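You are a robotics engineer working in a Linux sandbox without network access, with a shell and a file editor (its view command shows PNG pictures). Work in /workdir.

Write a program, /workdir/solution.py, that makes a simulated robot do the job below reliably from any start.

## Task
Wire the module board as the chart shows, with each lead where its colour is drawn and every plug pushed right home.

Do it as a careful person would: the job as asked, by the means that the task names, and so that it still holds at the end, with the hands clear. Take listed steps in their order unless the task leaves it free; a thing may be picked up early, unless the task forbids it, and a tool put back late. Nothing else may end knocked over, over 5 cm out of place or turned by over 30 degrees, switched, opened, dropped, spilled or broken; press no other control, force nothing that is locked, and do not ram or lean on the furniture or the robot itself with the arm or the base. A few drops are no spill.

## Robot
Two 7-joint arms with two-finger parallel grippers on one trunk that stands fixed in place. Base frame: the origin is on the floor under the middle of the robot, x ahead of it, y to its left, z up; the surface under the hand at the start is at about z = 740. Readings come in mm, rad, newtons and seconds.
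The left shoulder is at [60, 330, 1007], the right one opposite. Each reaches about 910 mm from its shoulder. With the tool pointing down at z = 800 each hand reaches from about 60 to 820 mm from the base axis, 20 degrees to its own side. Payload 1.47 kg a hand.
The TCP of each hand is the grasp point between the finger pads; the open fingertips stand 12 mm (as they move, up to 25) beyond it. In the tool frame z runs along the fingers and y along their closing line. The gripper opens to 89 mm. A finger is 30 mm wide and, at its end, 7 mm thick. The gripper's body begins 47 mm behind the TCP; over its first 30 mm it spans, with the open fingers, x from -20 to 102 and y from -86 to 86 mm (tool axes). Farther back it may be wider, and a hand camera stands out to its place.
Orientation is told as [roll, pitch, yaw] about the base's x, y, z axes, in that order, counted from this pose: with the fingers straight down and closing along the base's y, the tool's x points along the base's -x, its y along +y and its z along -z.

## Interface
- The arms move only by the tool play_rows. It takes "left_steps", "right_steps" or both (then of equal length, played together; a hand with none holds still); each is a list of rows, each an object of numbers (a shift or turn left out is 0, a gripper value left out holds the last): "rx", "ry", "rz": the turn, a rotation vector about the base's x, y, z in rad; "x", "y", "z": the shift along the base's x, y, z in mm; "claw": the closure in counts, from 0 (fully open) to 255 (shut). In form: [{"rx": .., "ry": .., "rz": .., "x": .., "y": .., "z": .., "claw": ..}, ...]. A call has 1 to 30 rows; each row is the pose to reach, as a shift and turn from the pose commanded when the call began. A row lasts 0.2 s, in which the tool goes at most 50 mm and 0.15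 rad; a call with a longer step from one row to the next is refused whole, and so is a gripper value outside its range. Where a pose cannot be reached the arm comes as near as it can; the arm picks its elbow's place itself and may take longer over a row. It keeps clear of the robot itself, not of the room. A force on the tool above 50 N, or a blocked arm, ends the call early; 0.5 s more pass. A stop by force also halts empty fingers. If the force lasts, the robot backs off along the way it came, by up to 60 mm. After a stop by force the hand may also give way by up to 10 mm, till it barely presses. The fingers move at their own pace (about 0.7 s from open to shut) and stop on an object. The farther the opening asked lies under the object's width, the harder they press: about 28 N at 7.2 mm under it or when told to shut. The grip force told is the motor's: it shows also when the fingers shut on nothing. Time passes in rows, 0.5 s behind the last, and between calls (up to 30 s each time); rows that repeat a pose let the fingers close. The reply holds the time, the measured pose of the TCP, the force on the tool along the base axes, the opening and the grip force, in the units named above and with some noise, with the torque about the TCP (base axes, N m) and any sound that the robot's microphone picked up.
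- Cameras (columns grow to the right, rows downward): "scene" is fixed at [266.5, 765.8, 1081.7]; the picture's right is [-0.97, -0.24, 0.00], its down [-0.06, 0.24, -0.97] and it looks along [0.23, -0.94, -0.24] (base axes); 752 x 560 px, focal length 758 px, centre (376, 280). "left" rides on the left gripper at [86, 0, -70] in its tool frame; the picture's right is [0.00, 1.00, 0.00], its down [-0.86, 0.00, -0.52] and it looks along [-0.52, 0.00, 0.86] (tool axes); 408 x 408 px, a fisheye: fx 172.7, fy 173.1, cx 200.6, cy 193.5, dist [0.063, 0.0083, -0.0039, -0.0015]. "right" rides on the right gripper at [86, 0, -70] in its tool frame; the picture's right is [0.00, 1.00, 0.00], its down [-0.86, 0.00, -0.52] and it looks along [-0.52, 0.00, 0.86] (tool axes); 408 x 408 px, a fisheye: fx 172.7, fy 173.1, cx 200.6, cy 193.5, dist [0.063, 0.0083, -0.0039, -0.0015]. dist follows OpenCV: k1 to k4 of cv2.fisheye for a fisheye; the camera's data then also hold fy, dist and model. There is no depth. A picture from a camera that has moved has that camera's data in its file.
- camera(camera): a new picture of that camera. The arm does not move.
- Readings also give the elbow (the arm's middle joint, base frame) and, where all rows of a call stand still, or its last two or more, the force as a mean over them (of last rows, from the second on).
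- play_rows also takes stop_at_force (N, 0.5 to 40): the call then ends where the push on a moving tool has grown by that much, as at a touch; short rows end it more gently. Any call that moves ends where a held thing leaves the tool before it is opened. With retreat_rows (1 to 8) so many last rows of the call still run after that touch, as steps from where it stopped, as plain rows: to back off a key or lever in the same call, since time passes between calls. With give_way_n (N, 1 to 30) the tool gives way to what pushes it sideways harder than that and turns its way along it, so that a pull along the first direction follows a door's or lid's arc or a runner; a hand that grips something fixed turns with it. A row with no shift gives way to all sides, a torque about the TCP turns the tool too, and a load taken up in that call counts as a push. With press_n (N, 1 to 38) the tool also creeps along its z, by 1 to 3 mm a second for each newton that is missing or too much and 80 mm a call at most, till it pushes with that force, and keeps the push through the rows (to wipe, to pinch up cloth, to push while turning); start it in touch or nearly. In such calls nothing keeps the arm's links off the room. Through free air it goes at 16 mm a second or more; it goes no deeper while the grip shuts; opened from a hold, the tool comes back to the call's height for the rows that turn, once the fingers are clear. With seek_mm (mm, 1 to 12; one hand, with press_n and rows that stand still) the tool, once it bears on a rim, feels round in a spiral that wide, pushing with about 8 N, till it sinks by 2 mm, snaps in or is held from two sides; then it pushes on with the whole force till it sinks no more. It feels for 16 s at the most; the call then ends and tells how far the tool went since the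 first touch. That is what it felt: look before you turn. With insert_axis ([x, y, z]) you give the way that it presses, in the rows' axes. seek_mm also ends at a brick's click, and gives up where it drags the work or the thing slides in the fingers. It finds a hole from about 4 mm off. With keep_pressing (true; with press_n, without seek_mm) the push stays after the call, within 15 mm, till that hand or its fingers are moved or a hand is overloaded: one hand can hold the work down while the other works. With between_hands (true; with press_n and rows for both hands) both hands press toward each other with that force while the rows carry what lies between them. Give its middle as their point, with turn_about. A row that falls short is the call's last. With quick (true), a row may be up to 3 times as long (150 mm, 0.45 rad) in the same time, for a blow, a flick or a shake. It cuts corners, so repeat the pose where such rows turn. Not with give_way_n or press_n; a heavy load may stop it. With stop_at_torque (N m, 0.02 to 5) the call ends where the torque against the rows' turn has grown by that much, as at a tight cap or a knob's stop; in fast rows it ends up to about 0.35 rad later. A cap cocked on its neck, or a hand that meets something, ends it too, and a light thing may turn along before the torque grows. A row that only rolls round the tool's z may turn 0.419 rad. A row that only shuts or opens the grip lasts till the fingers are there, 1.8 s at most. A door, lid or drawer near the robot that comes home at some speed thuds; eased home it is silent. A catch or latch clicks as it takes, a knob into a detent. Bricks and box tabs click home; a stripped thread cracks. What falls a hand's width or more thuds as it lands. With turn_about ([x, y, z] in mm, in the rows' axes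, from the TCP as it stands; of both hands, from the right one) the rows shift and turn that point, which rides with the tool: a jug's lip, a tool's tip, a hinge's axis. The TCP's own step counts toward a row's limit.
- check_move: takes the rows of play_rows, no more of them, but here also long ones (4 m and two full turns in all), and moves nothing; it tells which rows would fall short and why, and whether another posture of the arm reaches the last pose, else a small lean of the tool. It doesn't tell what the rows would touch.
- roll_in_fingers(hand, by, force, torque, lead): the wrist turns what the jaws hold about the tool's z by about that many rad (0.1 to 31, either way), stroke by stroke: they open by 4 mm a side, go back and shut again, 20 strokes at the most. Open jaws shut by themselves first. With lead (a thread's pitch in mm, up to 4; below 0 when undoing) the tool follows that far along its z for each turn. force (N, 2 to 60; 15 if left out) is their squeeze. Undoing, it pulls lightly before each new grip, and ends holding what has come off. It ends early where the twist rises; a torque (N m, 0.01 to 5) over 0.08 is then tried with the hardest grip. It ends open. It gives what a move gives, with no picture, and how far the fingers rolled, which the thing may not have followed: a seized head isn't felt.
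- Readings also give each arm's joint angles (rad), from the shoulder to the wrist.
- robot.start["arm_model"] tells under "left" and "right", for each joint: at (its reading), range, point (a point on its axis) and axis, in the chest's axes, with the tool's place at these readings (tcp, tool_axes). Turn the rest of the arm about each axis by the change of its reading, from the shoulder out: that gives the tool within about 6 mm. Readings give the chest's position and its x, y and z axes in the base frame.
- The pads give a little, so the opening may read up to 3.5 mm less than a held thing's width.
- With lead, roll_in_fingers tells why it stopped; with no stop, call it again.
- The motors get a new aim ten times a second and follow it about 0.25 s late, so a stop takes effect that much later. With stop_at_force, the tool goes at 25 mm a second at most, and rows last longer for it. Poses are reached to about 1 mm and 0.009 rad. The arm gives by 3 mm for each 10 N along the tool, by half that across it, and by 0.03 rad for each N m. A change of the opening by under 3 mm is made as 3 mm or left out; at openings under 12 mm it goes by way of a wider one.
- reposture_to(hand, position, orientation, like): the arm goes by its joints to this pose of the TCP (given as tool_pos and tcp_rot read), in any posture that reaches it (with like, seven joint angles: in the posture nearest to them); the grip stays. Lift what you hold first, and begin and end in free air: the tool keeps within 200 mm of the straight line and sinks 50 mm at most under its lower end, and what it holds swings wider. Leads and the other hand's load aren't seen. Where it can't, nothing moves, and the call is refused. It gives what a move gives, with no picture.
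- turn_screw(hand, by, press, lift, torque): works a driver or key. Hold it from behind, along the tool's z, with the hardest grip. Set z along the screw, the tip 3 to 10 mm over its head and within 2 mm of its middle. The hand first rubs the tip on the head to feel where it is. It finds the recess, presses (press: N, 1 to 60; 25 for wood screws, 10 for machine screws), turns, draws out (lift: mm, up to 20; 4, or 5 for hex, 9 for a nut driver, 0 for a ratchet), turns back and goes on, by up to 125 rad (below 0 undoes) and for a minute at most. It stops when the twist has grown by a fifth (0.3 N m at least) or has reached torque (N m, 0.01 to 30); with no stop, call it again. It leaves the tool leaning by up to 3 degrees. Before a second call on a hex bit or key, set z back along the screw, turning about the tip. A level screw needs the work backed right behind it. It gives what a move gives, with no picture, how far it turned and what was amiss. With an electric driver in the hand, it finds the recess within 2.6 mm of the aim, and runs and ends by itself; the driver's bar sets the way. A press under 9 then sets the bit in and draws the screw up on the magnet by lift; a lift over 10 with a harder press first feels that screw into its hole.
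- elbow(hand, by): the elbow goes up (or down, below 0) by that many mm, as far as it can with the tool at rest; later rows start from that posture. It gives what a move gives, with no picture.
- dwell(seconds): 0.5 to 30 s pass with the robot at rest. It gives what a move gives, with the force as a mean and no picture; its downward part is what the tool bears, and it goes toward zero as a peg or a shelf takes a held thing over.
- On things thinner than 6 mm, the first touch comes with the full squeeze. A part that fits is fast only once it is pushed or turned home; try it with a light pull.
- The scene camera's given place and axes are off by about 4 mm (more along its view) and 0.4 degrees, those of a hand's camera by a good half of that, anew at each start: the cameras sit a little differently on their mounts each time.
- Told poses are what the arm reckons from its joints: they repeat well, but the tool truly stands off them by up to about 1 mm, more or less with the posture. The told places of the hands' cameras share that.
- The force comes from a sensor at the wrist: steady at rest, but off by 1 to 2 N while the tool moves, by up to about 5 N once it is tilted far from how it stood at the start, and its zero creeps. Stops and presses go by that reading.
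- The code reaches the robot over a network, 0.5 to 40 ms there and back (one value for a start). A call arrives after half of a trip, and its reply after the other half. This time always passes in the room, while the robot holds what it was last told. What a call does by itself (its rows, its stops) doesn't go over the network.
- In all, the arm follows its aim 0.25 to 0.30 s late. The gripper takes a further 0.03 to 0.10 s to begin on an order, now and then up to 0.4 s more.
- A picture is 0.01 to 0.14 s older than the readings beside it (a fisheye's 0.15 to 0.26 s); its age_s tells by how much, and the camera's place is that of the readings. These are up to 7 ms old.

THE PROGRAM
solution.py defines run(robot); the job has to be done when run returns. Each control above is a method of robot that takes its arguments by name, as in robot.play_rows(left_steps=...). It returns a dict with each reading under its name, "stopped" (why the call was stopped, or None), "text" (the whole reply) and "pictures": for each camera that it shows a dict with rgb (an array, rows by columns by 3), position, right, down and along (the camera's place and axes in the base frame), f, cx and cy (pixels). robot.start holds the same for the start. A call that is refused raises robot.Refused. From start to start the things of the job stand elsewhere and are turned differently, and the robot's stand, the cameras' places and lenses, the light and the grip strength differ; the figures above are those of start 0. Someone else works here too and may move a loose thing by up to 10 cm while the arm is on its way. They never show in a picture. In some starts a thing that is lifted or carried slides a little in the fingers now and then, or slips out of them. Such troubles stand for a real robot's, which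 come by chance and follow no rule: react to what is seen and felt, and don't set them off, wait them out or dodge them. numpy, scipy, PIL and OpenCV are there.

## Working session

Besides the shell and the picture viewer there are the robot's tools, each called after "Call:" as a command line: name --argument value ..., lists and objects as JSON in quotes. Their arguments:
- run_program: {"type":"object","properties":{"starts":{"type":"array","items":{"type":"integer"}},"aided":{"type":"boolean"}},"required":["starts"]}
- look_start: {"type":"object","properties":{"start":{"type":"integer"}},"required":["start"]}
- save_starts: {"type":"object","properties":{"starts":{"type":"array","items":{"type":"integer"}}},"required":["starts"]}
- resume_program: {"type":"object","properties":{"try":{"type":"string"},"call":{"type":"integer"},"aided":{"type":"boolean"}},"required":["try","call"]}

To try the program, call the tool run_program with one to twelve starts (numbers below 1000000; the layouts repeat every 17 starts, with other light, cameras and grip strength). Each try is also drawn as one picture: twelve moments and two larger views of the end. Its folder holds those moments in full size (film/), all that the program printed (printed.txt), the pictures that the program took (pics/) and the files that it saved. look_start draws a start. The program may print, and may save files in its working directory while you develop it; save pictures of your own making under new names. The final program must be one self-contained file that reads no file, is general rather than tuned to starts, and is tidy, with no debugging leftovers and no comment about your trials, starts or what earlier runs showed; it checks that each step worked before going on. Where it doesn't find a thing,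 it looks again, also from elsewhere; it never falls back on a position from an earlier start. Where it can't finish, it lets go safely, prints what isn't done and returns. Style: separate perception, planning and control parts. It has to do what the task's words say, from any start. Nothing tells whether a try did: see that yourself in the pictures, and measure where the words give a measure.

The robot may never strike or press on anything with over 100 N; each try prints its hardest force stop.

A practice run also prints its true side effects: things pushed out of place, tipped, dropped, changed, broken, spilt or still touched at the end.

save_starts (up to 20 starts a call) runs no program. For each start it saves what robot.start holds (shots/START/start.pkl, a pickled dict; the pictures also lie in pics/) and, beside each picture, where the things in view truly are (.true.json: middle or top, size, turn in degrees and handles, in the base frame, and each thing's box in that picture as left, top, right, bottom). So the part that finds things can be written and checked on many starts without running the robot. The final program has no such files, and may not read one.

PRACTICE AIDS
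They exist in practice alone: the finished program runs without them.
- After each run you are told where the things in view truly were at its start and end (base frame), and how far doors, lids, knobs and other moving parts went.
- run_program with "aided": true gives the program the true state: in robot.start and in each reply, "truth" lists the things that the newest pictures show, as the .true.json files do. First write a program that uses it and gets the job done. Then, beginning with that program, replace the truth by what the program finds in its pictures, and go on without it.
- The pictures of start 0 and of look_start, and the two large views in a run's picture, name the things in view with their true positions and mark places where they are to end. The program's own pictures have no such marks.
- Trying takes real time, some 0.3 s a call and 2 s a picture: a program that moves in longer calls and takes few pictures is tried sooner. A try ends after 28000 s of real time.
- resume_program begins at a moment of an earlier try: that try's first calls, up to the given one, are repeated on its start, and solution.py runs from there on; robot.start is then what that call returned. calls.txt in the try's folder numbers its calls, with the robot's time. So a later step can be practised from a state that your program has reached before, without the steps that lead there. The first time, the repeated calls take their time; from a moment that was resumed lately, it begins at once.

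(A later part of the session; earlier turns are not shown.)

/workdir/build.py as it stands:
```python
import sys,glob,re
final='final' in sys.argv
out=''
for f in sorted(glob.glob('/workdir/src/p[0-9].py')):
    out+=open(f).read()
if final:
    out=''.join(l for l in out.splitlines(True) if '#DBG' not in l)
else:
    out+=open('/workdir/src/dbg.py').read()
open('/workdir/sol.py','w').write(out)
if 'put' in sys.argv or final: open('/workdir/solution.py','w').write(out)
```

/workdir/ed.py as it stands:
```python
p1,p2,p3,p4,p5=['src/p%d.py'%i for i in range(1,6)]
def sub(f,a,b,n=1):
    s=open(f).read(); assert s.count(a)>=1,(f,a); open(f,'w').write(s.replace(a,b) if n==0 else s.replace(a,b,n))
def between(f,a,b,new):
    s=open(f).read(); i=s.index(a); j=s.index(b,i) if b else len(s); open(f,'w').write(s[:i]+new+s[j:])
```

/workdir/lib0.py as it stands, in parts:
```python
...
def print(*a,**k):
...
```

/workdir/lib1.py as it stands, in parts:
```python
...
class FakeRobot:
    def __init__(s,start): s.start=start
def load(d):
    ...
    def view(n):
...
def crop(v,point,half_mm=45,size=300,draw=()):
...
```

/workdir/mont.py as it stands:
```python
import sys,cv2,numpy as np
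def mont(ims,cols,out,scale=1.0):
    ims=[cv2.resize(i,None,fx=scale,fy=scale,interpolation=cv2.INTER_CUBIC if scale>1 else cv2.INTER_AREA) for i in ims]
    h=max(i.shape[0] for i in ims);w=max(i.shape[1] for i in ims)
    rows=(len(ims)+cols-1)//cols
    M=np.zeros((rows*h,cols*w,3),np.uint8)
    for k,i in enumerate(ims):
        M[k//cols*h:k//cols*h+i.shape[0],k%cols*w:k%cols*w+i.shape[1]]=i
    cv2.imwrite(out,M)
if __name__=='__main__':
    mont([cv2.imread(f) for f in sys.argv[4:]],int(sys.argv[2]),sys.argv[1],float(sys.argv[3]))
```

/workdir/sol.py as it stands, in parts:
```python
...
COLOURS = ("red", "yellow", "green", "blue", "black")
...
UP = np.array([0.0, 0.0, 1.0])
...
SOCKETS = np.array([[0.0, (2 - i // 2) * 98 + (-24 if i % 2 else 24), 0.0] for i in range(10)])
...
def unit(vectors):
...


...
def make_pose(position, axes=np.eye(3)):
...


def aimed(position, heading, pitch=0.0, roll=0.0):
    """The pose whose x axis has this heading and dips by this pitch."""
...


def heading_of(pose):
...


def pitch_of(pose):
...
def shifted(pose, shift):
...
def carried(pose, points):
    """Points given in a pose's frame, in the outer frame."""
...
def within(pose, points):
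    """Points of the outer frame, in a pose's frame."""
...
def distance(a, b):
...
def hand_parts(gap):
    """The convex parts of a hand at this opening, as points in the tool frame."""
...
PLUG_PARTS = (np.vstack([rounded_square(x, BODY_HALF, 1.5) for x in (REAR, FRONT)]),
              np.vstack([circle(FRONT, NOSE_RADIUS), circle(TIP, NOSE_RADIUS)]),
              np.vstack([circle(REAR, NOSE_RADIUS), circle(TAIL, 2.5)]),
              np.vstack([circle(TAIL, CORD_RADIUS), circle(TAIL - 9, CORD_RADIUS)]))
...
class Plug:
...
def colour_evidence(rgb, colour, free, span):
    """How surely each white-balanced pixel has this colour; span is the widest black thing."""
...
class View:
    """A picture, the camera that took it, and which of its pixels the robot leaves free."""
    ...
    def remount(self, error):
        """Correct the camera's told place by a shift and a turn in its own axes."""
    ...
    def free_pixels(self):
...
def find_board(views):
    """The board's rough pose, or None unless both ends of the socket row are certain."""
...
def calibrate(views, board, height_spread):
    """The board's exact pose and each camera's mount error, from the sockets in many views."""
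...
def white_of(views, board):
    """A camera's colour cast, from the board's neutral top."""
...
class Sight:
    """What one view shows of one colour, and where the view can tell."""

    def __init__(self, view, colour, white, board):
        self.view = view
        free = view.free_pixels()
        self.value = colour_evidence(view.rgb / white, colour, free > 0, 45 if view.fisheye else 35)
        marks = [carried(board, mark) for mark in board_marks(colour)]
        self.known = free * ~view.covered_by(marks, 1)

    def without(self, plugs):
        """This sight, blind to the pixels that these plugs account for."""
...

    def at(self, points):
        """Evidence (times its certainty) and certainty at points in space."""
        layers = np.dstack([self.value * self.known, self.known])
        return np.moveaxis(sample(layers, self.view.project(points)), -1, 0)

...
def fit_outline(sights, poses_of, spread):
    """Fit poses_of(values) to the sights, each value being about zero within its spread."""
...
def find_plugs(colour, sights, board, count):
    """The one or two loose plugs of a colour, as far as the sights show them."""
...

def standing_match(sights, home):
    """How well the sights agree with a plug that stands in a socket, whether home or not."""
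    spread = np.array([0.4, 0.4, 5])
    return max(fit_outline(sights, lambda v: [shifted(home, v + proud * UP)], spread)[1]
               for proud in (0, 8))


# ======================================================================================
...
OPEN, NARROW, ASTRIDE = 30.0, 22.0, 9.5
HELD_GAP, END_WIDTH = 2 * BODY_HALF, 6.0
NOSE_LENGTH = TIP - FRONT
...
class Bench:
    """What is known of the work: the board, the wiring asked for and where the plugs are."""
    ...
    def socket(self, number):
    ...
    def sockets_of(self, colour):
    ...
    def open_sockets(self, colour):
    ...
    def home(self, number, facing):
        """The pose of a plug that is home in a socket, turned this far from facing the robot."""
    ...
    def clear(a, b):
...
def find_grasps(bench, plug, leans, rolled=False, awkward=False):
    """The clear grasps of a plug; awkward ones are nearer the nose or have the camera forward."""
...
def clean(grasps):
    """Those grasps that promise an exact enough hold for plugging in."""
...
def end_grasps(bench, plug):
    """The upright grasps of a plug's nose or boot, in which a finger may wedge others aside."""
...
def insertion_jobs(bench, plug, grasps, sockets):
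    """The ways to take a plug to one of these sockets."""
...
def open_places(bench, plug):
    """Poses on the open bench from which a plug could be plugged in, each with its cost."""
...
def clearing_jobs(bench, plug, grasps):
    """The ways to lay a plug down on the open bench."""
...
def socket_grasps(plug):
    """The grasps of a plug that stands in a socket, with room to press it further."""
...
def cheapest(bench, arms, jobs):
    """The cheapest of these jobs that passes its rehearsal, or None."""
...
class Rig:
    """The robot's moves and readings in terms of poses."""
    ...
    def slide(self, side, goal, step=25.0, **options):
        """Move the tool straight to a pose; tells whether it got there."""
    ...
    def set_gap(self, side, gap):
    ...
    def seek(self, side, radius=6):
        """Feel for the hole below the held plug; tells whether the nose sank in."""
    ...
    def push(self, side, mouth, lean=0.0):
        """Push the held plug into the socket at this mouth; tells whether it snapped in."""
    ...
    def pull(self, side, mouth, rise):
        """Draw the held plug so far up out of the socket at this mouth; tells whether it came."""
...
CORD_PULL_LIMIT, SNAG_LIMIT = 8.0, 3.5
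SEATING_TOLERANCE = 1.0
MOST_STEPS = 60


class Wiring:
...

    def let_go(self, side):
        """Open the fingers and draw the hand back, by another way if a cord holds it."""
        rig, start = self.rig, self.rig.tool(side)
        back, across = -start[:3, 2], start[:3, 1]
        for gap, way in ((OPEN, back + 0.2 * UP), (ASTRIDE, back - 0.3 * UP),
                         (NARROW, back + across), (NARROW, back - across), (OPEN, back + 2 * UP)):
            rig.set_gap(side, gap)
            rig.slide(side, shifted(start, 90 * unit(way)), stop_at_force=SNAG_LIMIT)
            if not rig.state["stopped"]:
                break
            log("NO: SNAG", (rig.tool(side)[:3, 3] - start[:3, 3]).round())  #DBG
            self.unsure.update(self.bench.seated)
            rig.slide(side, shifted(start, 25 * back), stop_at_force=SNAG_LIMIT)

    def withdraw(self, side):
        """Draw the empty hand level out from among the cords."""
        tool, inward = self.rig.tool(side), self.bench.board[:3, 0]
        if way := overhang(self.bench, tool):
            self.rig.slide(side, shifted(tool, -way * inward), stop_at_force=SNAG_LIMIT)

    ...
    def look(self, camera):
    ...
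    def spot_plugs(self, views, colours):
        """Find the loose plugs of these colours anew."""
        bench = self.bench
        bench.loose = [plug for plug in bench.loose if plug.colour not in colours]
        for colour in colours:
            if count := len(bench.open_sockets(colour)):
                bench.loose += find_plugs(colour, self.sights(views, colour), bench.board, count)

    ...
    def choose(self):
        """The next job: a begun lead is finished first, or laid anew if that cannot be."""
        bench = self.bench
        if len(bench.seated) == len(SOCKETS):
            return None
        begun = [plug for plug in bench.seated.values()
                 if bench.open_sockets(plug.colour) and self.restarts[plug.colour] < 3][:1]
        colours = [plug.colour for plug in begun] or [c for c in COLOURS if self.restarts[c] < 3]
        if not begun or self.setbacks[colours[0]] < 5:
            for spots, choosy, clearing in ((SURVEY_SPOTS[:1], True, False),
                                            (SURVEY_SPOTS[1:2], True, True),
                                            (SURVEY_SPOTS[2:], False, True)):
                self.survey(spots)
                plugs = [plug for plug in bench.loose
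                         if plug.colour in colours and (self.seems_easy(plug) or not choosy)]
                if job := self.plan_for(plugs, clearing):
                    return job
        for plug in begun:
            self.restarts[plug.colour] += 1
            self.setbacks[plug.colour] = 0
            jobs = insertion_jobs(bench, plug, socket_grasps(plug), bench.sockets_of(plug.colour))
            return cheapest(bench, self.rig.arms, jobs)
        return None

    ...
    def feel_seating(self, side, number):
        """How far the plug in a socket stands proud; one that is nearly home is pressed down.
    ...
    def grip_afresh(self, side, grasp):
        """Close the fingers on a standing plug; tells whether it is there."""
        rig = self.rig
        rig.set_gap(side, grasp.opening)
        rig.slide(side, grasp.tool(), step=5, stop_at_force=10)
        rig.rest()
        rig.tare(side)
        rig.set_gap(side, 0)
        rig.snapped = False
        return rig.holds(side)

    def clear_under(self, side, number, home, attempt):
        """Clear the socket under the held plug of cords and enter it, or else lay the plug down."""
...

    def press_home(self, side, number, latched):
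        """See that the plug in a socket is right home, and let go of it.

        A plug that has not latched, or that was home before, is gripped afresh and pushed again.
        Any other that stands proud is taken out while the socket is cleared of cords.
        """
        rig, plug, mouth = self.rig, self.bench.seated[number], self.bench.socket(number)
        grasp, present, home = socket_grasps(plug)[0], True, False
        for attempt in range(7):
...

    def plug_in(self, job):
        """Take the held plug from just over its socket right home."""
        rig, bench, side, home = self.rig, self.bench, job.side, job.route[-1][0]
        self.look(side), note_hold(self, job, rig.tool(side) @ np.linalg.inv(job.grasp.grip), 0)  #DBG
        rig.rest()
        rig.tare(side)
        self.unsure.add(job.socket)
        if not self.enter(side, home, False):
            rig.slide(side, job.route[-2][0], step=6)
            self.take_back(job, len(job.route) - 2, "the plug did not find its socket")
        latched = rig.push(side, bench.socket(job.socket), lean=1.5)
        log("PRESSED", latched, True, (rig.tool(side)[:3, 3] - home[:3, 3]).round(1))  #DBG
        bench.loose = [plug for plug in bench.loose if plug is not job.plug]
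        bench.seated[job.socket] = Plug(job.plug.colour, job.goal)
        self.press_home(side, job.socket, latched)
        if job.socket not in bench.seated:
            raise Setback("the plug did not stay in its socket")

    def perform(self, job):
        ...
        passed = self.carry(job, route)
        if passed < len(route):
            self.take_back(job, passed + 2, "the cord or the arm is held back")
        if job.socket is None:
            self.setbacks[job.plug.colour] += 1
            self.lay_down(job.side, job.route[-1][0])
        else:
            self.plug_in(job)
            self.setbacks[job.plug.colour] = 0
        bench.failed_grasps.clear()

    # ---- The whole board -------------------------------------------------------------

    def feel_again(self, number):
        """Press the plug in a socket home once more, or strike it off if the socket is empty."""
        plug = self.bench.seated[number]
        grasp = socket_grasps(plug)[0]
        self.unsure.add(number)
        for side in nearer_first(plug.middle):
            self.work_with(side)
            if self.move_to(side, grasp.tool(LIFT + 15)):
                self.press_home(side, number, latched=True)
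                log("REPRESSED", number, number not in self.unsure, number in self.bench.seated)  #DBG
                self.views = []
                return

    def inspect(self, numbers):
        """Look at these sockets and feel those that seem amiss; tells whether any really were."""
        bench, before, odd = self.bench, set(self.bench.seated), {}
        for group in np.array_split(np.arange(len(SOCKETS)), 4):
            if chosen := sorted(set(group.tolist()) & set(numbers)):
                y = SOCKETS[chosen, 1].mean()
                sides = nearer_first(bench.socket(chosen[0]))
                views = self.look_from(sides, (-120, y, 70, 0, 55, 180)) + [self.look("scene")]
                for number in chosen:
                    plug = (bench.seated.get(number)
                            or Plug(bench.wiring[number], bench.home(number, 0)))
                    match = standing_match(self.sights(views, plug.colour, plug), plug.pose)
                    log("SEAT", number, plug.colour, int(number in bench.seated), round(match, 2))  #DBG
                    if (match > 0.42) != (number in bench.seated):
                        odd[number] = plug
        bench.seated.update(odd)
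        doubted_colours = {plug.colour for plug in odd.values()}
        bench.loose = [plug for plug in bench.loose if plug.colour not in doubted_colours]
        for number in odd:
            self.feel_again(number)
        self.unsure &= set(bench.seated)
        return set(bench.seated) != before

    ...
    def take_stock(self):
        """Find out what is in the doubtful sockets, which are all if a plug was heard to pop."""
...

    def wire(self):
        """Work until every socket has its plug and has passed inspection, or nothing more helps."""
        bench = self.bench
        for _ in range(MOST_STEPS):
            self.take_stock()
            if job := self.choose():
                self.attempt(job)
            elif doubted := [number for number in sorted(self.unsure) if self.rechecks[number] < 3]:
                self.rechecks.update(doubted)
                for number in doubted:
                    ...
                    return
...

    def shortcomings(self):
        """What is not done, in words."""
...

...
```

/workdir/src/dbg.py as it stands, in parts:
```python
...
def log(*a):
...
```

```bash
cd /workdir && cat > t32.py <<'EOF'
from lib1 import *
import sys
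D=pickle.load(open('seats.pkl','rb'))
WIR="red yellow red blue yellow green blue black green black".split()
def occluded(sights,colour,whites,board):
    out=[]
    for s in sights:
        v=s.view; free=v.free_pixels()>0
        oth=np.max([S.colour_evidence(v.rgb/whites[v.camera],c,free,9) for c in S.COLOURS if c!=colour],axis=0)
        t=S.copy(s); t.known=s.known*(cv2.dilate(((oth>0.4)&(s.value<0.5)).astype(np.uint8),np.ones((3,3),np.uint8))==0); out.append(t)
    return out
def fit(sights,home):
    best=None
    for roll in (0,0.5,-0.5):
        (p,),m=S.fit_outline(sights,lambda v:[S.shifted(home@S.aimed([0,0,0],0,0,roll+v[3]),v[:3])],np.array([.5,.5,5,.3]))
        if best is None or m>best[1]: best=(p,m)
    return best
res=[];last=None
for d,pics,k,col,seated,m0,z in D[int(sys.argv[1])::2]:
    if last!=d: board,mounts,whites,rig,view=load(d); last=d
    views=[view(n) for n in pics]; b=S.Bench(board); home=b.home(k,0)
    sights=[S.Sight(v,col,whites[v.camera],board) for v in views if v.camera in whites]
    so=occluded(sights,col,whites,board)
    row=[]
    for ss in (so[:1],so[1:],so,sights):
        p,m=fit(ss,home); row+= [p[2,3]-home[2,3],m]
    res.append((d,pics,k,col,z,m0,row))
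pickle.dump(res,open('seatres%s.pkl'%sys.argv[1],'wb'))
EOF
export OMP_NUM_THREADS=1 OPENBLAS_NUM_THREADS=1; time (python3 t32.py 0 & python3 t32.py 1; wait); cat > t33.py <<'EOF'
import pickle,numpy as np
np.set_printoptions(precision=2,suppress=True,linewidth=200)
R=pickle.load(open('seatres0.pkl','rb'))+pickle.load(open('seatres1.pkl','rb'))
H=np.array([r[6] for r in R if r[4]==0])
print('pct 0,2,10,50,90,98,100')
for i,n in enumerate(['hand','scene','both','both raw']): print(n,np.percentile(H[:,2*i],[0,2,10,50,90,98,100]),np.percentile(H[:,2*i+1],[0,2,10,50]))
for c in "red yellow green blue black".split():
    H=np.array([r[6] for r in R if r[4]==0 and r[3]==c]); print(c,np.percentile(H[:,0],[2,10,50,90,98]),np.percentile(H[:,2],[10,50,90]))
for r in R:
    if r[4]!=0: print(r[0][5:],r[1],r[2],r[3],r[4],r[5],np.array(r[6]))
EOF
python3 t33.py
```

```text
pct 0,2,10,50,90,98,100
hand [-2.35 -1.26  0.98  1.97  2.75  3.07  3.23] [0.71 0.74 0.78 0.83]
scene [-4.63 -1.3  -0.74  0.43  1.87  2.23  2.82] [0.   0.   0.41 0.7 ]
both [-1.8  -0.62  0.59  1.89  3.1   3.64  3.83] [0.6  0.7  0.75 0.8 ]
both raw [-1.18 -0.41  0.45  1.61  2.95  3.66  4.02] [0.42 0.58 0.71 0.78]
red [-0.55  0.34  1.99  2.92  3.13] [-0.48  0.53  1.54]
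yellow [-0.72  0.93  1.76  2.28  2.61] [-0.44  0.72  2.04]
green [0.13 1.26 2.33 2.87 3.14] [-0.38  0.49  1.99]
blue [-1.43  0.94  1.99  2.84  2.98] [-0.11  0.45  1.65]
black [-1.86  1.09  2.07  2.57  2.9 ] [-1.26 -0.    2.08]
032_start22 [23, 24] 3 blue None 0.48 [ 2.06  0.61  0.58  0.4   2.37  0.55 -3.78  0.5 ]
032_start23 [93, 94] 5 green 3.0 0.84 [2.91 0.89 2.2  0.76 3.56 0.88 3.47 0.85]
032_start24 [69, 70] 7 black 1.0 0.69 [1.88 0.8  0.   0.08 1.88 0.8  2.35 0.71]
032_start31 [107, 108] 6 blue 1.0 0.38 [ 1.53  0.72 -0.01  0.29  1.39  0.57  0.51  0.39]
032_start33 [105, 106] 1 yellow None 0.0 [ 2.1   0.    0.75  0.    2.33  0.   -0.6   0.  ]
032_start33 [120, 121] 1 yellow 1.0 0.74 [1.54 0.84 1.41 0.75 2.06 0.84 0.82 0.77]
036_start23 [77, 78] 1 yellow 2.0 0.78 [1.61 0.88 1.12 0.77 1.99 0.86 1.87 0.84]
036_start23 [79, 80] 3 blue 1.0 0.56 [ 2.37  0.82  2.04  0.64  3.17  0.82 -0.51  0.57]
036_start28 [81, 82] 3 blue 1.0 0.42 [1.91 0.72 2.11 0.49 3.13 0.69 1.15 0.44]
036_start28 [81, 82] 5 green 1.0 0.45 [ 2.45  0.83 -0.53  0.68  1.85  0.77  0.06  0.48]
037_start38 [64, 65] 4 yellow None 0.08 [ 1.98  0.27 -0.16  0.02  1.88  0.21  1.41  0.09]
037_start38 [124, 125] 5 green 1.0 0.45 [ 3.09  0.84 -0.81  0.11  2.58  0.67  1.08  0.47]
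037_start43 [46, 47] 4 yellow None 0.0 [1.37 0.   0.   0.   1.37 0.   1.27 0.  ]
037_start45 [82, 83] 9 black None 0.58 [ 2.08  0.8  -3.55  0.   -0.16  0.6  -0.31  0.59]
032_start27 [99, 100] 4 yellow 1.0 0.81 [2.28 0.81 0.54 0.78 2.28 0.83 2.8  0.78]
032_start30 [66, 67] 4 yellow 4.0 0.83 [2.08 0.86 0.99 0.74 2.1  0.84 2.14 0.83]
036_start28 [144, 145] 6 blue None 0.0 [ 0.82  0.   -4.3   0.   -0.38  0.   -1.38  0.  ]
036_start28 [185, 186] 3 blue 1.0 0.77 [0.57 0.84 0.88 0.64 1.42 0.8  1.31 0.8 ]
036_start28 [185, 186] 5 green 1.0 0.79 [2.68 0.88 0.5  0.72 2.37 0.84 1.78 0.82]
037_start36 [75, 76] 7 black 1.0 0.79 [2.59 0.8  2.08 0.45 3.55 0.76 3.55 0.76]
037_start41 [43, 44] 1 yellow None 0.0 [ 2.46  0.   -0.02  0.    2.13  0.   -0.33  0.  ]
037_start42 [75, 76] 1 yellow 1.0 0.66 [ 1.78  0.8  -1.15  0.55  0.18  0.71  0.75  0.7 ]
037_start43 [68, 69] 9 black None 0.09 [1.57 0.09 0.   0.   1.57 0.09 1.57 0.09]
real	1m1.565s
user	1m56.988s
sys	0m1.350s
```

```bash
cd /workdir && for d in runs/037*; do grep -E "TAMPED|SHOVE|REPRESSED|^JOB|SNAG|CURE|PRESSED|NO PLUG" $d/log.txt | awk '/^JOB|^REPRESSED/{ if(s~/SHOVE/) print s, ($1=="REPRESSED"?$0:""); s=""; next} {s=s" |"$0}' | sed -e 's/  */ /g' -e "s#^#${d#runs/} #"; done; echo; grep -B9 -A17 SHOVE runs/037_start38/log.txt | sed -e 's/ q \[[^]]*\]//' -e 's/ el \[[^]]*\]//' -e 's/  */ /g' -e 's/stopped in row.*/STOP/' | cut -c1-120 | head -60
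```

```text
037_start35  | TAMPED 3.5 10.6 | TAMPED 4.1 10.3 |NO: SHOVE REPRESSED 6 True True
037_start38  | TAMPED 8.6 7.1 | TAMPED 7.1 10.5 | TAMPED 5.8 9.9 |NO: SHOVE REPRESSED 6 True True
037_start38  |PRESSED True True [ 2.2 -0.3 0.6] | TAMPED 0.5 9.9 | TAMPED 0.1 9.9 | TAMPED 3.9 10.5 | TAMPED 4.1 9.2 |NO: SHOVE |NO: SNAG [-56. -1. 40.] |NO: SNAG [-70. -1. 15.] REPRESSED 3 False True
037_start41  | TAMPED 4.1 10.8 | TAMPED 5.1 10.5 |NO: SHOVE REPRESSED 4 True True
037_start41  | TAMPED -0.1 10.5 | TAMPED 2.0 9.6 | TAMPED 2.0 9.6 |NO: SHOVE REPRESSED 8 True True
037_start42  | TAMPED 1.2 9.2 | TAMPED 0.1 11.2 | TAMPED 3.2 10.4 | TAMPED 3.8 9.5 |NO: SHOVE REPRESSED 8 True True
037_start42  | TAMPED 4.8 10.1 | TAMPED 3.7 10.8 |NO: SHOVE REPRESSED 8 True True
037_start45  |PRESSED True True [ 1.3 0.3 -0.5] | TAMPED 0.1 9.2 | TAMPED 0.1 10.5 | TAMPED 2.8 10.0 | TAMPED 2.5 10.0 |NO: SHOVE REPRESSED 2 True True

 TAMPED 7.1 10.5
 t=1288.8 r rows2 [637.8 -24.5 838. ] F [ 1.71 -0.46 1.22] gap 20.4 
 t=1289.6 r rows1 [639.2 -23.7 840. ] F [ 1.6 -0.8 0.3] gap 20.4 {'stop_at_force': 6} 
 t=1290.7 r rows2 [638.4 -23.8 840.4] F [1.68 0.32 0.46] gap 9.5 
 t=1292.6 r rows16 [638.7 -23.7 837.2] F [1.4 0.1 1.4] gap 9.9 {'stop_at_force': 4.0} STOP
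 TAMPED 5.8 9.9
 t=1293.8 r rows2 [638.6 -23.8 837.3] F [ 1.59 -0.66 0.69] gap 25.8 
 t=1295.6 r rows6 [633. -23.5 813.8] F [ 2.1 -0.3 4. ] gap 25.8 {'stop_at_force': 10} 
 t=1298.5 r rows2 [632.3 -23.3 812. ] F [ 1.86 -0.36 3.46] gap 13.9 
NO: SHOVE
 t=1299.7 r rows3 [632.4 -23.4 811.9] F [-1.15 -1.25 9.24] gap 13.6 
 t=1300.9 r rows3 [632.6 -23.3 811.5] F [-1.21 -1.39 13.81] gap 13.9 
 t=1302.0 r rows3 [633.1 -23.5 812. ] F [-1.97 -2.97 17.85] gap 13.9 
 t=1303.2 r rows3 [633.6 -23.2 810.7] F [-2.63 -4.43 21.33] gap 13.9 
 t=1304.9 r rows3 [633.7 -22.8 811. ] F [-0.05 -0.7 20.84] gap 15.0 
 t=1306.1 r rows3 [633.9 -22.9 811.7] F [-1.19 -1.43 23.96] gap 15.0 
 t=1307.3 r rows3 [634.7 -22.9 812.3] F [-1.57 -0.88 22.62] gap 15.0 
 t=1308.5 r rows3 [632.3 -23. 810.3] F [ 3.28 0.59 22.54] gap 15.0 
 t=1309.6 r rows3 [633.4 -23.8 811.1] F [ 1.57 0.32 22.7 ] gap 15.0 
 t=1310.8 r rows3 [633.2 -22.5 810.5] F [ 1.88 -0.68 22.85] gap 15.0 
 t=1312.0 r rows3 [633. -22.9 810.3] F [ 0.36 -1.51 26.95] gap 15.0 
 t=1313.2 r rows3 [633.7 -23. 810.6] F [-1.8 -1.99 29.79] gap 15.0 
 t=1314.3 r rows3 [634.7 -23. 811.1] F [ 0.27 -0.07 27.4 ] gap 15.0 
 t=1315.5 r rows3 [633. -23. 808.6] F [ 3.99 0.54 28.45] gap 15.0 
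 t=1317.1 r rows5 [632.8 -23. 809. ] F [3.03 1.05 6.07] gap 15.0 
 t=1319.1 r rows2 [632.6 -23. 809.4] F [ 2.48 -0.41 0.88] gap 29.9 
 t=1323.2 r rows4 [559.9 -24.4 859.3] F [ 2.3 -0.8 0.1] gap 29.9 {'stop_at_force': 3.5} 
--
 TAMPED 3.9 10.5
 t=1610.0 l rows2 [638.6 123.7 834.5] F [-0.76 0.03 1.4 ] gap 20.4 
 t=1611.0 l rows1 [638.5 123.8 840.9] F [-0.9 0. -0.6] gap 20.4 {'stop_at_force': 6} 
 t=1612.2 l rows2 [638.8 123.7 841.4] F [-0.38 0.68 -0.06] gap 9.2 
 t=1614.4 l rows16 [638.2 123.3 835.8] F [-1.1 1.1 1.9] gap 9.2 {'stop_at_force': 4.0} STOP
 TAMPED 4.1 9.2
 t=1616.0 l rows2 [638.5 124.1 835.4] F [-0.99 0.19 0.75] gap 25.8 
 t=1617.8 l rows6 [632.5 123.1 811.6] F [-0.1 0.3 1.1] gap 25.8 {'stop_at_force': 10} 
 t=1620.0 l rows2 [632.6 124.2 811.5] F [-0.24 1.36 1.64] gap 13.9 
NO: SHOVE
 t=1621.2 l rows3 [632.4 124.3 811.4] F [-2.36 2.18 6.57] gap 13.9 
 t=1622.3 l rows3 [632.3 124.3 811.3] F [-5.61 2.18 12.99] gap 13.9 
 t=1623.5 l rows3 [632.4 124.3 811.2] F [-5.08 1.95 16.74] gap 13.9 
 t=1624.7 l rows3 [632.4 124.3 811.2] F [-4.68 2.56 20.13] gap 13.9 
 t=1625.8 l rows3 [632.7 124.3 811.4] F [-1.56 0.57 18.73] gap 13.9 
 t=1627.0 l rows3 [633.6 124.2 811.7] F [-2.3 1.81 20.13] gap 13.9 
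 t=1628.2 l rows3 [634.9 124. 812.2] F [-2.74 1.07 21. ] gap 13.9 
 t=1629.4 l rows3 [631.4 124.2 810.3] F [-0.23 0.27 20.92] gap 13.9 
 t=1630.5 l rows3 [632.5 122.9 810.9] F [ 0.45 1.11 20.55] gap 13.9 
 t=1631.7 l rows3 [633. 125.2 810.5] F [-0.36 -0.18 20.47] gap 13.9 
 t=1632.9 l rows3 [632.7 124.4 810.3] F [-0.57 0.22 24.86] gap 13.9 
 t=1634.0 l rows3 [633.2 124.2 810.5] F [-2.98 2.02 26.45] gap 13.9 
 t=1635.2 l rows3 [634.6 124.1 810.9] F [-3.24 1.21 25.74] gap 13.9 
 t=1636.4 l rows3 [630.9 124.2 807.9] F [ 1.83 -0.4 26.29] gap 13.9 
 t=1638.0 l rows5 [630.9 124.2 808. ] F [-1.7 1.68 5.72] gap 13.9 
 t=1639.8 l rows2 [630.9 123.9 808.3] F [-0.67 -0.45 0.62] gap 29.9 
 t=1643.6 l rows4 [574.7 122.8 847.9] F [ 1.2 -0.8 -0.9] gap 29.9 {'stop_at_force': 3.5} STOP
```

```bash
cd /workdir && echo "cure readings (true pinches):"; for d in runs/03[4-7]*; do grep -B12 "NO: CURE" $d/log.txt | grep TAMPED | awk '{printf "%s/%s ",$2,$3}'; done; echo; echo force stops; grep -h -B2 -E "passed its limit|blocked" runs/03[0-7]*/log.txt | sed -e 's/ q \[[^]]*\]//' -e 's/ el \[[^]]*\]//' -e 's/  */ /g' | cut -c1-230 | head -40
```

```text
cure readings (true pinches):
3.1/9.9 1.4/9.9 2.6/9.9 2.8/9.9 2.4/10.7 2.0/10.4 8.1/7.6 2.8/10.8 5.5/10.4 7.1/10.1 5.9/10.4 4.3/8.7 2.5/10.5 2.8/9.1 3.1/9.9 2.5/8.8 3.2/9.5 2.6/9.2 2.7/10.8 2.3/10.5 
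force stops
 t=1853.8 l rows3 [581.4 76. 805.9] F [ 1.98 1.76 19.75] gap 14.1 
 t=1855.0 l rows3 [580.8 75. 805.2] F [-2.21 4.15 25.9 ] gap 14.1 
 t=1856.3 l rows3 [582.7 75.4 805.2] F [-0.08 1.79 23.72] gap 14.1 heard: snap|stopped in row 3 (left hand): the force on the tool passed its limit at 50 N (the readings are from after the stop); the commanded pose is now the meas
--
 t=1796.8 l rows5 [623.3 115.6 771.4] F [ 2. -0.5 2.9] gap 30.0 {'stop_at_force': 6} 
 AT [ 0.2 -0.3 1.3]
 t=1797.9 l rows2 [624.6 115. 771. ] F [ 1.84 0.68 10.81] gap 14.1 stopped in row 1 (left hand): the force on the tool passed its limit at 50 N (the readings are from after the stop); the commanded pose is now the measured one
```

```bash
cd /workdir && cat > lib2.py <<'EOF'
# offline access to runs of the final build (pictures only)
import sys,json,glob,cv2,pickle,numpy as np
import sol as S
from lib1 import crop,FakeRobot
from mont import mont
np.set_printoptions(precision=2,suppress=True,linewidth=200)
CAM=S.make_pose([86,0,-70],np.array([[0,1,0],[-0.857,0,-0.515],[-0.515,0,0.857]]).T)
def load(d):
    names={int(f.split('/')[-1].split('_')[0]):f for f in glob.glob(d+'/pics/*.png')}
    mounts={}
    def view(n):
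        f=names[int(n)]; j=json.load(open(f[:-4]+'.json')); j['rgb']=cv2.imread(f)[...,::-1]; c=f[:-4].split('_')[-1]
        v=S.View(c,j,())
        if c!='scene':
            tool=v.told@np.linalg.inv(CAM); v.robot_parts=[S.carried(tool,p) for p in S.hand_parts(30)]; v.tool=tool
        v.remount(mounts.get(c,np.zeros(6))); return v
    ns=sorted(n for n in names if n)[:12]
    views=[view(n) for n in ns]; board=S.find_board(views[:3]) 
    if board is None: board=S.find_board(views)
    board=S.calibrate(views,board,3)[0]; board[2,3]=776
    board,m,useful=S.calibrate(views,board,0); mounts.update(m)
    whites={c:S.white_of([v for v in views if v.camera==c],board) for c in useful}
    return board,mounts,whites,view
EOF
cat > t34.py <<'EOF'
from lib2 import *
board,mounts,whites,view=load('runs/038_start50'); print(board[:3,3])
start=pickle.load(open('runs/037_start34/state.pkl','rb'))[3]; arms=S.Rig(FakeRobot(start)).arms
W="red yellow red blue yellow green blue black green black".split()
ims=[]
for ns in ([858,859],[858,859,862,865],[875,876],[875,879,884,888,892,895,896],[944,945],[944,945,948,951],[961,962],[961,965,970,974,978,981,982]):
    b=S.Bench(board,tuple(W)); b.seated={k:S.Plug(W[k],b.home(k,0)) for k in range(10) if k!=3}
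    vs=[view(n) for n in ns]
    sights=[S.Sight(v,'blue',whites[v.camera],board).without([b.seated[6]]) for v in vs]
    b.loose=S.find_plugs('blue',sights,board,1)
    for p in b.loose:
        g=S.find_grasps(b,p,S.LEANS); j=S.cheapest(b,arms,S.insertion_jobs(b,p,S.clean(g),[3]))
        gm=S.find_grasps(b,p,S.MOVING_LEANS,True,True)+S.end_grasps(b,p)
        jc=S.cheapest(b,arms,S.clearing_jobs(b,p,gm))
        print(ns,S.within(board,p.middle),'h%.0f p%.0f m%.2f'%(S.heading_of(p.pose)/S.DEG,S.pitch_of(p.pose)/S.DEG,p.match),len(g),j and j.cost,len(gm),len(list(S.open_places(b,p))),jc and jc.cost)
    v=[v for v in vs if v.camera!='scene'][-1]
    ims.append(crop(v,[575,58,750],70,400,[(S.carried(p.pose,q),(0,255,255)) for p in b.loose for q in S.PLUG_PARTS[:3]]))
mont(ims,4,'v/m.png',1)
EOF
python3 t34.py
```

```text
[651.25  49.23 776.  ]
[858, 859] [-90.61  13.74 -29.  ] h-121 p-0 m0.78 1 4.106692015629545 28 16 0.9407870224775188
[858, 859, 862, 865] [-89.96  13.22 -29.  ] h-122 p-0 m0.80 1 4.100874046061266 28 20 0.9319903430810124
[875, 876] [-36.91  -3.1  -29.  ] h-96 p-0 m0.77 0 None 0 21 None
[875, 879, 884, 888, 892, 895, 896] [-37.62  -3.54 -28.34] h-90 p11 m0.81 0 None 0 21 None
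[944, 945] [-95.3   10.77 -29.  ] h-122 p-0 m0.78 2 4.112881671057516 28 20 0.9335473055891329
[944, 945, 948, 951] [-95.    10.08 -29.  ] h-122 p-0 m0.83 1 4.114037947809891 28 20 0.9315726727457576
[961, 962] [-41.03  -5.44 -26.68] h-85 p3 m0.80 0 None 0 21 None
[961, 965, 970, 974, 978, 981, 982] [-40.4   -4.85 -28.6 ] h-81 p11 m0.85 0 None 0 21 None
```

View /workdir/v/m.png

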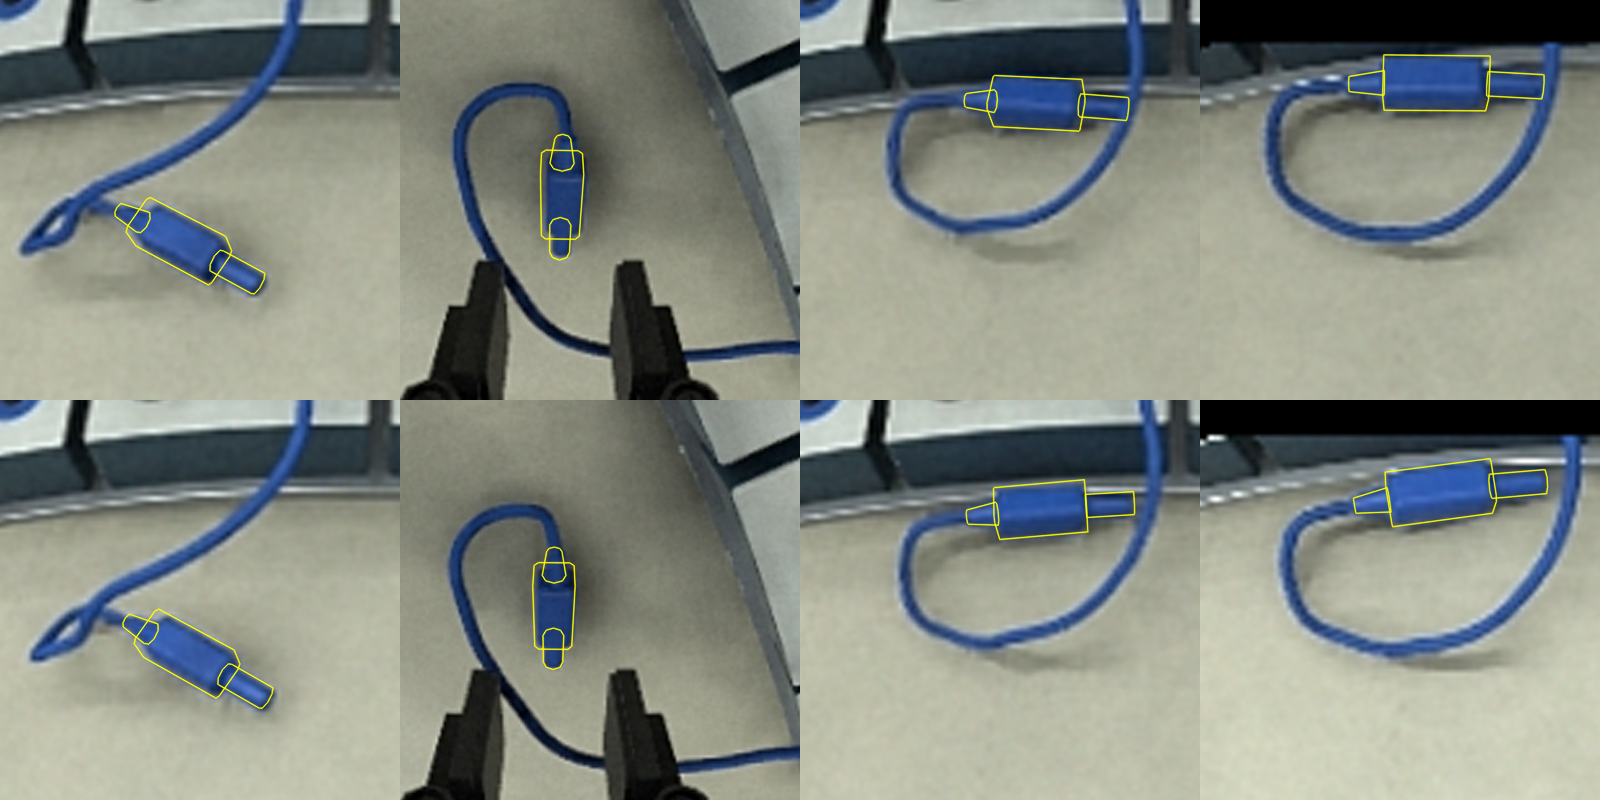

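```bash
cd /workdir && python3 - <<'EOF'
from ed import *
# perception: occlusion-aware presence
sub(p2,'''    def __init__(self, view, colour, white, board):
        self.view = view
        free = view.free_pixels()
''','''    def __init__(self, view, colour, white, board):
        self.view, self.colour, self.white = view, colour, white
        free = view.free_pixels()
''')
sub(p2,'''    def at(self, points):
''','''    def without_cords(self):
        """This sight, blind to the pixels that cords of other colours may hide."""
        sight, rgb = copy(self), self.view.rgb / self.white
        free = self.view.free_pixels() > 0
        others = np.max([colour_evidence(rgb, colour, free, 9)
                         for colour in COLOURS if colour != self.colour], axis=0)
        hidden = ((others > 0.4) & (self.value < 0.5)).astype(np.uint8)
        sight.known = self.known * (cv2.dilate(hidden, np.ones((3, 3), np.uint8)) == 0)
        return sight

    def at(self, points):
''')
between(p2,'def standing_match(',None,'''def standing_match(sights, home):
    """How well the sights agree with a plug that stands in a socket, whether home or not."""
    sights, spread = [sight.without_cords() for sight in sights], np.array([0.5, 0.5, 5, 0.3])
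    return max(fit_outline(sights, lambda v: [shifted(pose @ aimed([0, 0, 0], 0, 0, v[3]), v[:3])],
                           spread)[1]
               for pose in (home, shifted(home, 8 * UP)))
''')
# job
sub(p5,'''SEATING_TOLERANCE = 1.0
MOST_STEPS = 60
''','''SEATING_TOLERANCE = 1.0
MOST_STEPS, MOST_STARTS, MOST_RECHECKS = 70, 5, 3
''')
between(p5,'    def let_go(self, side):','    def withdraw(','''    def let_go(self, side):
        """Open the fingers and draw the hand back; tells whether no cord held it at first."""
        rig, start = self.rig, self.rig.tool(side)
        back, across = -start[:3, 2], start[:3, 1]
        ways = ((OPEN, back + 0.2 * UP), (ASTRIDE, back - 0.3 * UP),
                (NARROW, back + across), (NARROW, back - across), (OPEN, back + 2 * UP))
        for snags, (gap, way) in enumerate(ways):
            rig.set_gap(side, gap)
            rig.slide(side, shifted(start, 90 * unit(way)), step=3, stop_at_force=SNAG_LIMIT)
            if not rig.state["stopped"]:
                return snags == 0
            log("NO: SNAG", (rig.tool(side)[:3, 3] - start[:3, 3]).round())  #DBG
            self.look("scene"), self.look(side)  #DBG
            rig.slide(side, shifted(start, 25 * back), step=3, stop_at_force=SNAG_LIMIT)
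        self.unsure.update(self.bench.seated)
        return False

''')
between(p5,'''        begun = [plug for plug in bench.seated.values()''','''        if not begun or''','''        colours = [colour for colour in COLOURS
                   if bench.open_sockets(colour) and self.restarts[colour] < MOST_STARTS]
        begun = [plug for plug in bench.seated.values() if plug.colour in colours][:1]
        colours = [plug.colour for plug in begun] or colours
        if not colours:
            return None
''')
sub(p5,'''        bench = self.bench
        if len(bench.seated) == len(SOCKETS):
            return None
        colours =''','''        bench = self.bench
        colours =''')
sub(p5,'''            jobs = insertion_jobs(bench, plug, socket_grasps(plug), bench.sockets_of(plug.colour))
            return cheapest(bench, self.rig.arms, jobs)
''','''            if self.restarts[plug.colour] < MOST_STARTS:
                sockets = bench.sockets_of(plug.colour)
                jobs = insertion_jobs(bench, plug, socket_grasps(plug), sockets)
                return cheapest(bench, self.rig.arms, jobs)
''')
sub(p5,'''        """Close the fingers on a standing plug; tells whether it is there."""''','''        """Close the fingers on a standing plug; tells whether they hold it."""''')
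between(p5,'    def press_home(','    def plug_in(','''    def is_hindered(self, side, grasp):
        """Whether something kept the fingers from reaching a grasp or from closing there."""
        return (self.rig.gap(side) > HELD_GAP
                or distance(self.rig.tool(side)[:3, 3], grasp.tool()[:3, 3]) > 5)

    def press_home(self, side, number, latched, expected=False):
        """See that the plug in a socket is right home, and let go of it.

        A plug that has not latched, or that was home before, is gripped afresh and pushed again.
        Any other that stands proud is taken out while the socket is cleared of cords.
        One that cannot be gripped for cords counts as present only if it is expected there.
        """
        rig, plug, mouth = self.rig, self.bench.seated[number], self.bench.socket(number)
        grasp, present, home = socket_grasps(plug)[0], True, False
        for attempt in range(7):
            proud = self.feel_seating(side, number) if latched else np.inf
            present, home = proud > -2 * SEATING_TOLERANCE, proud < SEATING_TOLERANCE
            if home or attempt == 6:
                break
            if not self.grip_afresh(side, grasp):
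                log("NO: NO GRIP", rig.gap(side), (rig.tool(side)[:3, 3] - grasp.tool()[:3, 3]).round())  #DBG
                present, home = expected and self.is_hindered(side, grasp), plug in self.proven
                break
            if plug in self.proven:
                log("NO: SHOVE")  #DBG
                if home := not rig.push(side, mouth):
                    break
                self.proven.remove(plug)
            elif not latched and attempt % 3 < 2:
                rig.pull(side, mouth, 2.5)
                rig.seek(side)
                latched = rig.push(side, mouth)
            elif not rig.pull(side, mouth, NOSE_LENGTH + 6):
                log("NO: stuck")  #DBG
                latched = True
            elif present := self.clear_under(side, number, grasp.tool(), attempt):
                latched = rig.push(side, mouth)
            else:
                break
        self.unsure.add(number)
        if not present:
            log("NO PLUG in", number, rig.gap(side))  #DBG
            del self.bench.seated[number]
        undisturbed = self.let_go(side)
        if present and home:
            self.proven.add(plug)
            if undisturbed:
                self.unsure.remove(number)

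''')
sub(p5,'''            self.setbacks[job.plug.colour] = 0
        bench.failed_grasps.clear()
''','''            self.setbacks[job.plug.colour] = 0
        if standing:
            bench.failed_grasps.pop()
        else:
            bench.failed_grasps.clear()
''')
sub(p5,'''    def feel_again(self, number):
''','''    def feel_again(self, number, expected=True):
''')
sub(p5,'''self.press_home(side, number, latched=True)
''','''self.press_home(side, number, True, expected)
''')
sub(p5,'''                    if (match > 0.42) != (number in bench.seated):
''','''                    if (match > 0.45) != (number in bench.seated):
''')
sub(p5,'''        for number in odd:
            self.feel_again(number)
''','''        for number in odd:
            self.feel_again(number, expected=number not in before)
''')
between(p5,'    def wire(self):','    def shortcomings(','''    def due_rechecks(self):
        return [number for number in sorted(self.unsure & set(self.bench.seated))
                if self.rechecks[number] < MOST_RECHECKS]

    def wire(self):
        """Work until every socket has its plug and has passed inspection, or nothing more helps."""
        bench = self.bench
        for _ in range(MOST_STEPS):
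            self.take_stock()
            if job := self.choose():
                self.attempt(job)
            elif doubted := self.due_rechecks():
                self.rechecks.update(doubted)
                for number in doubted:
                    self.feel_again(number)
            elif not self.inspect(range(len(SOCKETS))) and not self.due_rechecks():
                unfinished = [colour for colour in COLOURS if bench.open_sockets(colour)]
                self.restarts.update(unfinished)
                if all(self.restarts[colour] >= MOST_STARTS for colour in unfinished):
                    return
                self.views, self.focus = [], -self.focus

''')
sub('src/dbg.py','> 2100','> 2600')
EOF
python3 build.py && cat > t35.py <<'EOF'
from lib1 import *
import sys
D=pickle.load(open('seats.pkl','rb'))
res=[];last=None
for d,pics,k,col,seated,m0,z in D[int(sys.argv[1])::2]:
    if last!=d: board,mounts,whites,rig,view=load(d); last=d
    views=[view(n) for n in pics]; home=S.Bench(board).home(k,0)
    res.append((round(S.standing_match([S.Sight(v,col,whites[v.camera],board) for v in views if v.camera in whites],home),2),z,d[5:],k))
print(sorted(r for r in res if r[1] is not None)[:6]); print([r for r in res if r[1] is None])
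EOF
export OMP_NUM_THREADS=1 OPENBLAS_NUM_THREADS=1; python3 t35.py 0 & python3 t35.py 1; wait; cat > t36.py <<'EOF'
from lib2 import *
for d,tests in (('runs/038_start50',[(678,679,3,'blue'),(791,792,3,'blue'),(1201,1202,3,'blue'),(1201,1202,4,'yellow')]),('runs/038_start53',[(952,953,7,'black'),(952,953,6,'blue'),(1720,1721,7,'black'),(1724,1725,9,'black')])):
    board,mounts,whites,view=load(d)
    for a,b,k,c in tests:
        print(d,a,k,round(S.standing_match([S.Sight(v,c,whites[v.camera],board) for v in (view(a),view(b))],S.Bench(board).home(k,0)),2))
EOF
python3 t36.py
```

```text
[(np.float64(0.6), 0.0, '036_start29', 7), (np.float64(0.67), 0.0, '032_start31', 7), (np.float64(0.67), 0.0, '037_start44', 7), (np.float64(0.69), 0.0, '037_start44', 9), (np.float64(0.71), 0.0, '037_start38', 6), (np.float64(0.71), 0.0, '037_start42', 7)]
[(np.float64(0.0), None, '036_start28', 6), (np.float64(0.0), None, '037_start41', 1), (np.float64(0.09), None, '037_start43', 9)]
[(np.float64(0.57), 1.0, '032_start31', 6), (np.float64(0.65), 0.0, '036_start29', 8), (np.float64(0.67), 0.0, '032_start31', 0), (np.float64(0.68), 1.0, '037_start38', 5), (np.float64(0.69), 0.0, '037_start38', 3), (np.float64(0.69), 1.0, '036_start28', 3)]
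[(np.float64(0.55), None, '032_start22', 3), (np.float64(0.0), None, '032_start33', 1), (np.float64(0.18), None, '037_start38', 4), (np.float64(0.0), None, '037_start43', 4), (np.float64(0.6), None, '037_start45', 9)]
runs/038_start50 678 3 0.76
runs/038_start50 791 3 0.22
runs/038_start50 1201 3 0.0
runs/038_start50 1201 4 0.75
runs/038_start53 952 7 0.82
runs/038_start53 952 6 0.8
runs/038_start53 1720 7 0.07
runs/038_start53 1724 9 0.8
```

```bash
cd /workdir && cat t22.py | head -20; python3 t22.py 032_start22:23:3 032_start22:24:3 037_start45:82:9 037_start45:83:9; grep -A22 "^SEAT 9 black 0" runs/037_start45/log.txt | sed -e 's/ q \[[^]]*\]//' -e 's/ el \[[^]]*\]//' -e 's/  */ /g' -e 's/stopped in row.*/STOP/' | cut -c1-120;  grep -A22 "^SEAT 3 blue 0" runs/032_start22/log.txt | sed -e 's/ q \[[^]]*\]//' -e 's/ el \[[^]]*\]//' -e 's/  */ /g' -e 's/stopped in row.*/STOP/' | cut -c1-120
```

```text
from lib1 import *
ims=[]
for a in sys.argv[1:]:
    d,n,k=a.split(':'); board,mounts,whites,rig,view=load('runs/'+d); b=S.Bench(board); v=view(n); h=b.home(int(k),0)
    im=crop(v,h[:3,3]+[-20,0,10],110 if v.camera=='scene' else 70,330); cv2.putText(im,a,(2,14),0,.5,(0,255,255)); ims.append(im)
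mont(ims,4,'v/m.png',1)
SEAT 9 black 0 0.58
 t=1219.6 r swing [ 631.5 -220.4 837.9] F [1.6 1.4 0.4] gap 29.5 dq0.03 
 t=1220.6 r rows2 [ 631.6 -220.5 838. ] F [1.41 1.32 0.57] gap 26.5 
 t=1223.5 r rows3 [ 690.7 -219.8 842. ] F [1.3 1.1 0.5] gap 26.5 {'stop_at_force': 6} 
 t=1224.7 r rows2 [ 690.6 -219.7 842. ] F [1.34 1.1 0.56] gap 9.2 
 t=1228.4 r rows16 [ 691.5 -219.1 822.6] F [1.4 1.5 0.2] gap 9.2 {'stop_at_force': 4.0} 
 TAMPED -9.6 9.2
 t=1229.6 r rows2 [ 691.5 -219.1 822.6] F [1.25 1.56 0.71] gap 20.5 
 t=1230.9 r rows1 [ 689.9 -220. 840.9] F [1.1 1.4 0.9] gap 20.5 {'stop_at_force': 6} 
 t=1232.0 r rows2 [ 690.5 -220.3 841.1] F [1.17 1.47 0.53] gap 10.5 
 t=1235.6 r rows15 [ 690.6 -219.4 823.1] F [1.1 1.5 0.4] gap 10.5 {'stop_at_force': 4.0} 
 TAMPED -9.1 10.5
 t=1236.8 r rows2 [ 690.6 -219.4 823.1] F [1.21 1.47 0.29] gap 20.5 
 t=1238.0 r rows1 [ 691. -219.2 840.8] F [0.8 1.4 0.6] gap 20.5 {'stop_at_force': 6} 
 t=1239.2 r rows2 [ 691.3 -219.4 841.2] F [0.88 1.4 0.63] gap 10.5 
 t=1242.8 r rows15 [ 691.1 -220.1 823.7] F [1. 1.3 0.6] gap 10.5 {'stop_at_force': 4.0} 
 TAMPED -8.5 10.5
 t=1243.9 r rows2 [ 691.1 -220.1 823.7] F [1.08 1.29 0.75] gap 20.5 
 t=1245.2 r rows1 [ 690.8 -219.3 841.3] F [1.4 1.6 0.5] gap 20.5 {'stop_at_force': 6} 
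 t=1246.3 r rows2 [ 690.8 -219.3 841.3] F [1.37 1.66 0.48] gap 10.5 
 t=1250.1 r rows16 [ 691.6 -220.1 822.4] F [1.3 1.7 0.8] gap 10.5 {'stop_at_force': 4.0} 
 TAMPED -9.8 10.5
 t=1251.3 r rows2 [ 691.7 -220.2 823.4] F [1.19 1.62 0.58] gap 20.5 
SEAT 3 blue 0 0.48
 t=261.6 l swing [579.3 23.4 837. ] F [-2.9 0.1 2.7] gap 29.6 dq0.02 
 t=262.5 l rows2 [579.3 23.4 837.2] F [-2.74 0.47 2.47] gap 25.5 
 t=265.4 l rows3 [638.3 23.8 838.9] F [-2.8 0.3 2.4] gap 25.5 {'stop_at_force': 6} 
 t=266.6 l rows2 [638.3 23.7 838.7] F [-2.84 0.28 2.38] gap 9.6 
 t=270.1 l rows15 [639.2 22.8 821.3] F [-2.8 0. 2.6] gap 9.6 {'stop_at_force': 4.0} 
 TAMPED -8.8 9.6
 t=271.3 l rows2 [638.7 23.8 821.5] F [-2.66 0.2 2.7 ] gap 29.6 
 t=275.4 l rows4 [569.4 22.3 877.7] F [-2.6 0.1 2.5] gap 29.6 {'stop_at_force': 3.5} 
REPRESSED 3 False False
 t=277.5 l swing [406.9 -7.2 874. ] F [-1.6 0.3 1.9] gap 29.6 dq0.13 
 PIC 25 left
 PIC 26 scene
SURVEY red [-165. 194. -29.] h-35 p-0 m0.81 err [-1.7 0.5 -0.7] tilt 90
SURVEY red [-139. 232. -29.] h-36 p-0 m0.82 err [-2.2 0.8 -0.7] tilt 90
SURVEY yellow [-126. -87. -29.] h-11 p-0 m0.82 err [-0.9 1.3 -0.7] tilt 90
SURVEY yellow [-135. -132. -29.] h-11 p-0 m0.82 err [-0.5 1.3 -0.7] tilt 90
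SURVEY green [ -91. -202. -29.] h1 p-0 m0.82 err [-0.5 2. -0.7] tilt 90
SURVEY green [ -90. -248. -29.] h1 p-0 m0.81 err [-1.1 1.3 -0.7] tilt 90
SURVEY blue [10. 69. 8.] h114 p-2 m0.82 err [ 0.1 -0. -3.1] tilt 90
SURVEY black [-133. 69. -29.] h-14 p-0 m0.84 err [-1.7 0.6 -0.7] tilt 90
SURVEY black [-121. 113. -29.] h-15 p-0 m0.85 err [-1.4 -0.4 -0.7] tilt 90
 t=282.8 l swing [522.9 -6.3 909.2] F [-1.9 0.3 2.1] gap 29.6 dq0.02 
```

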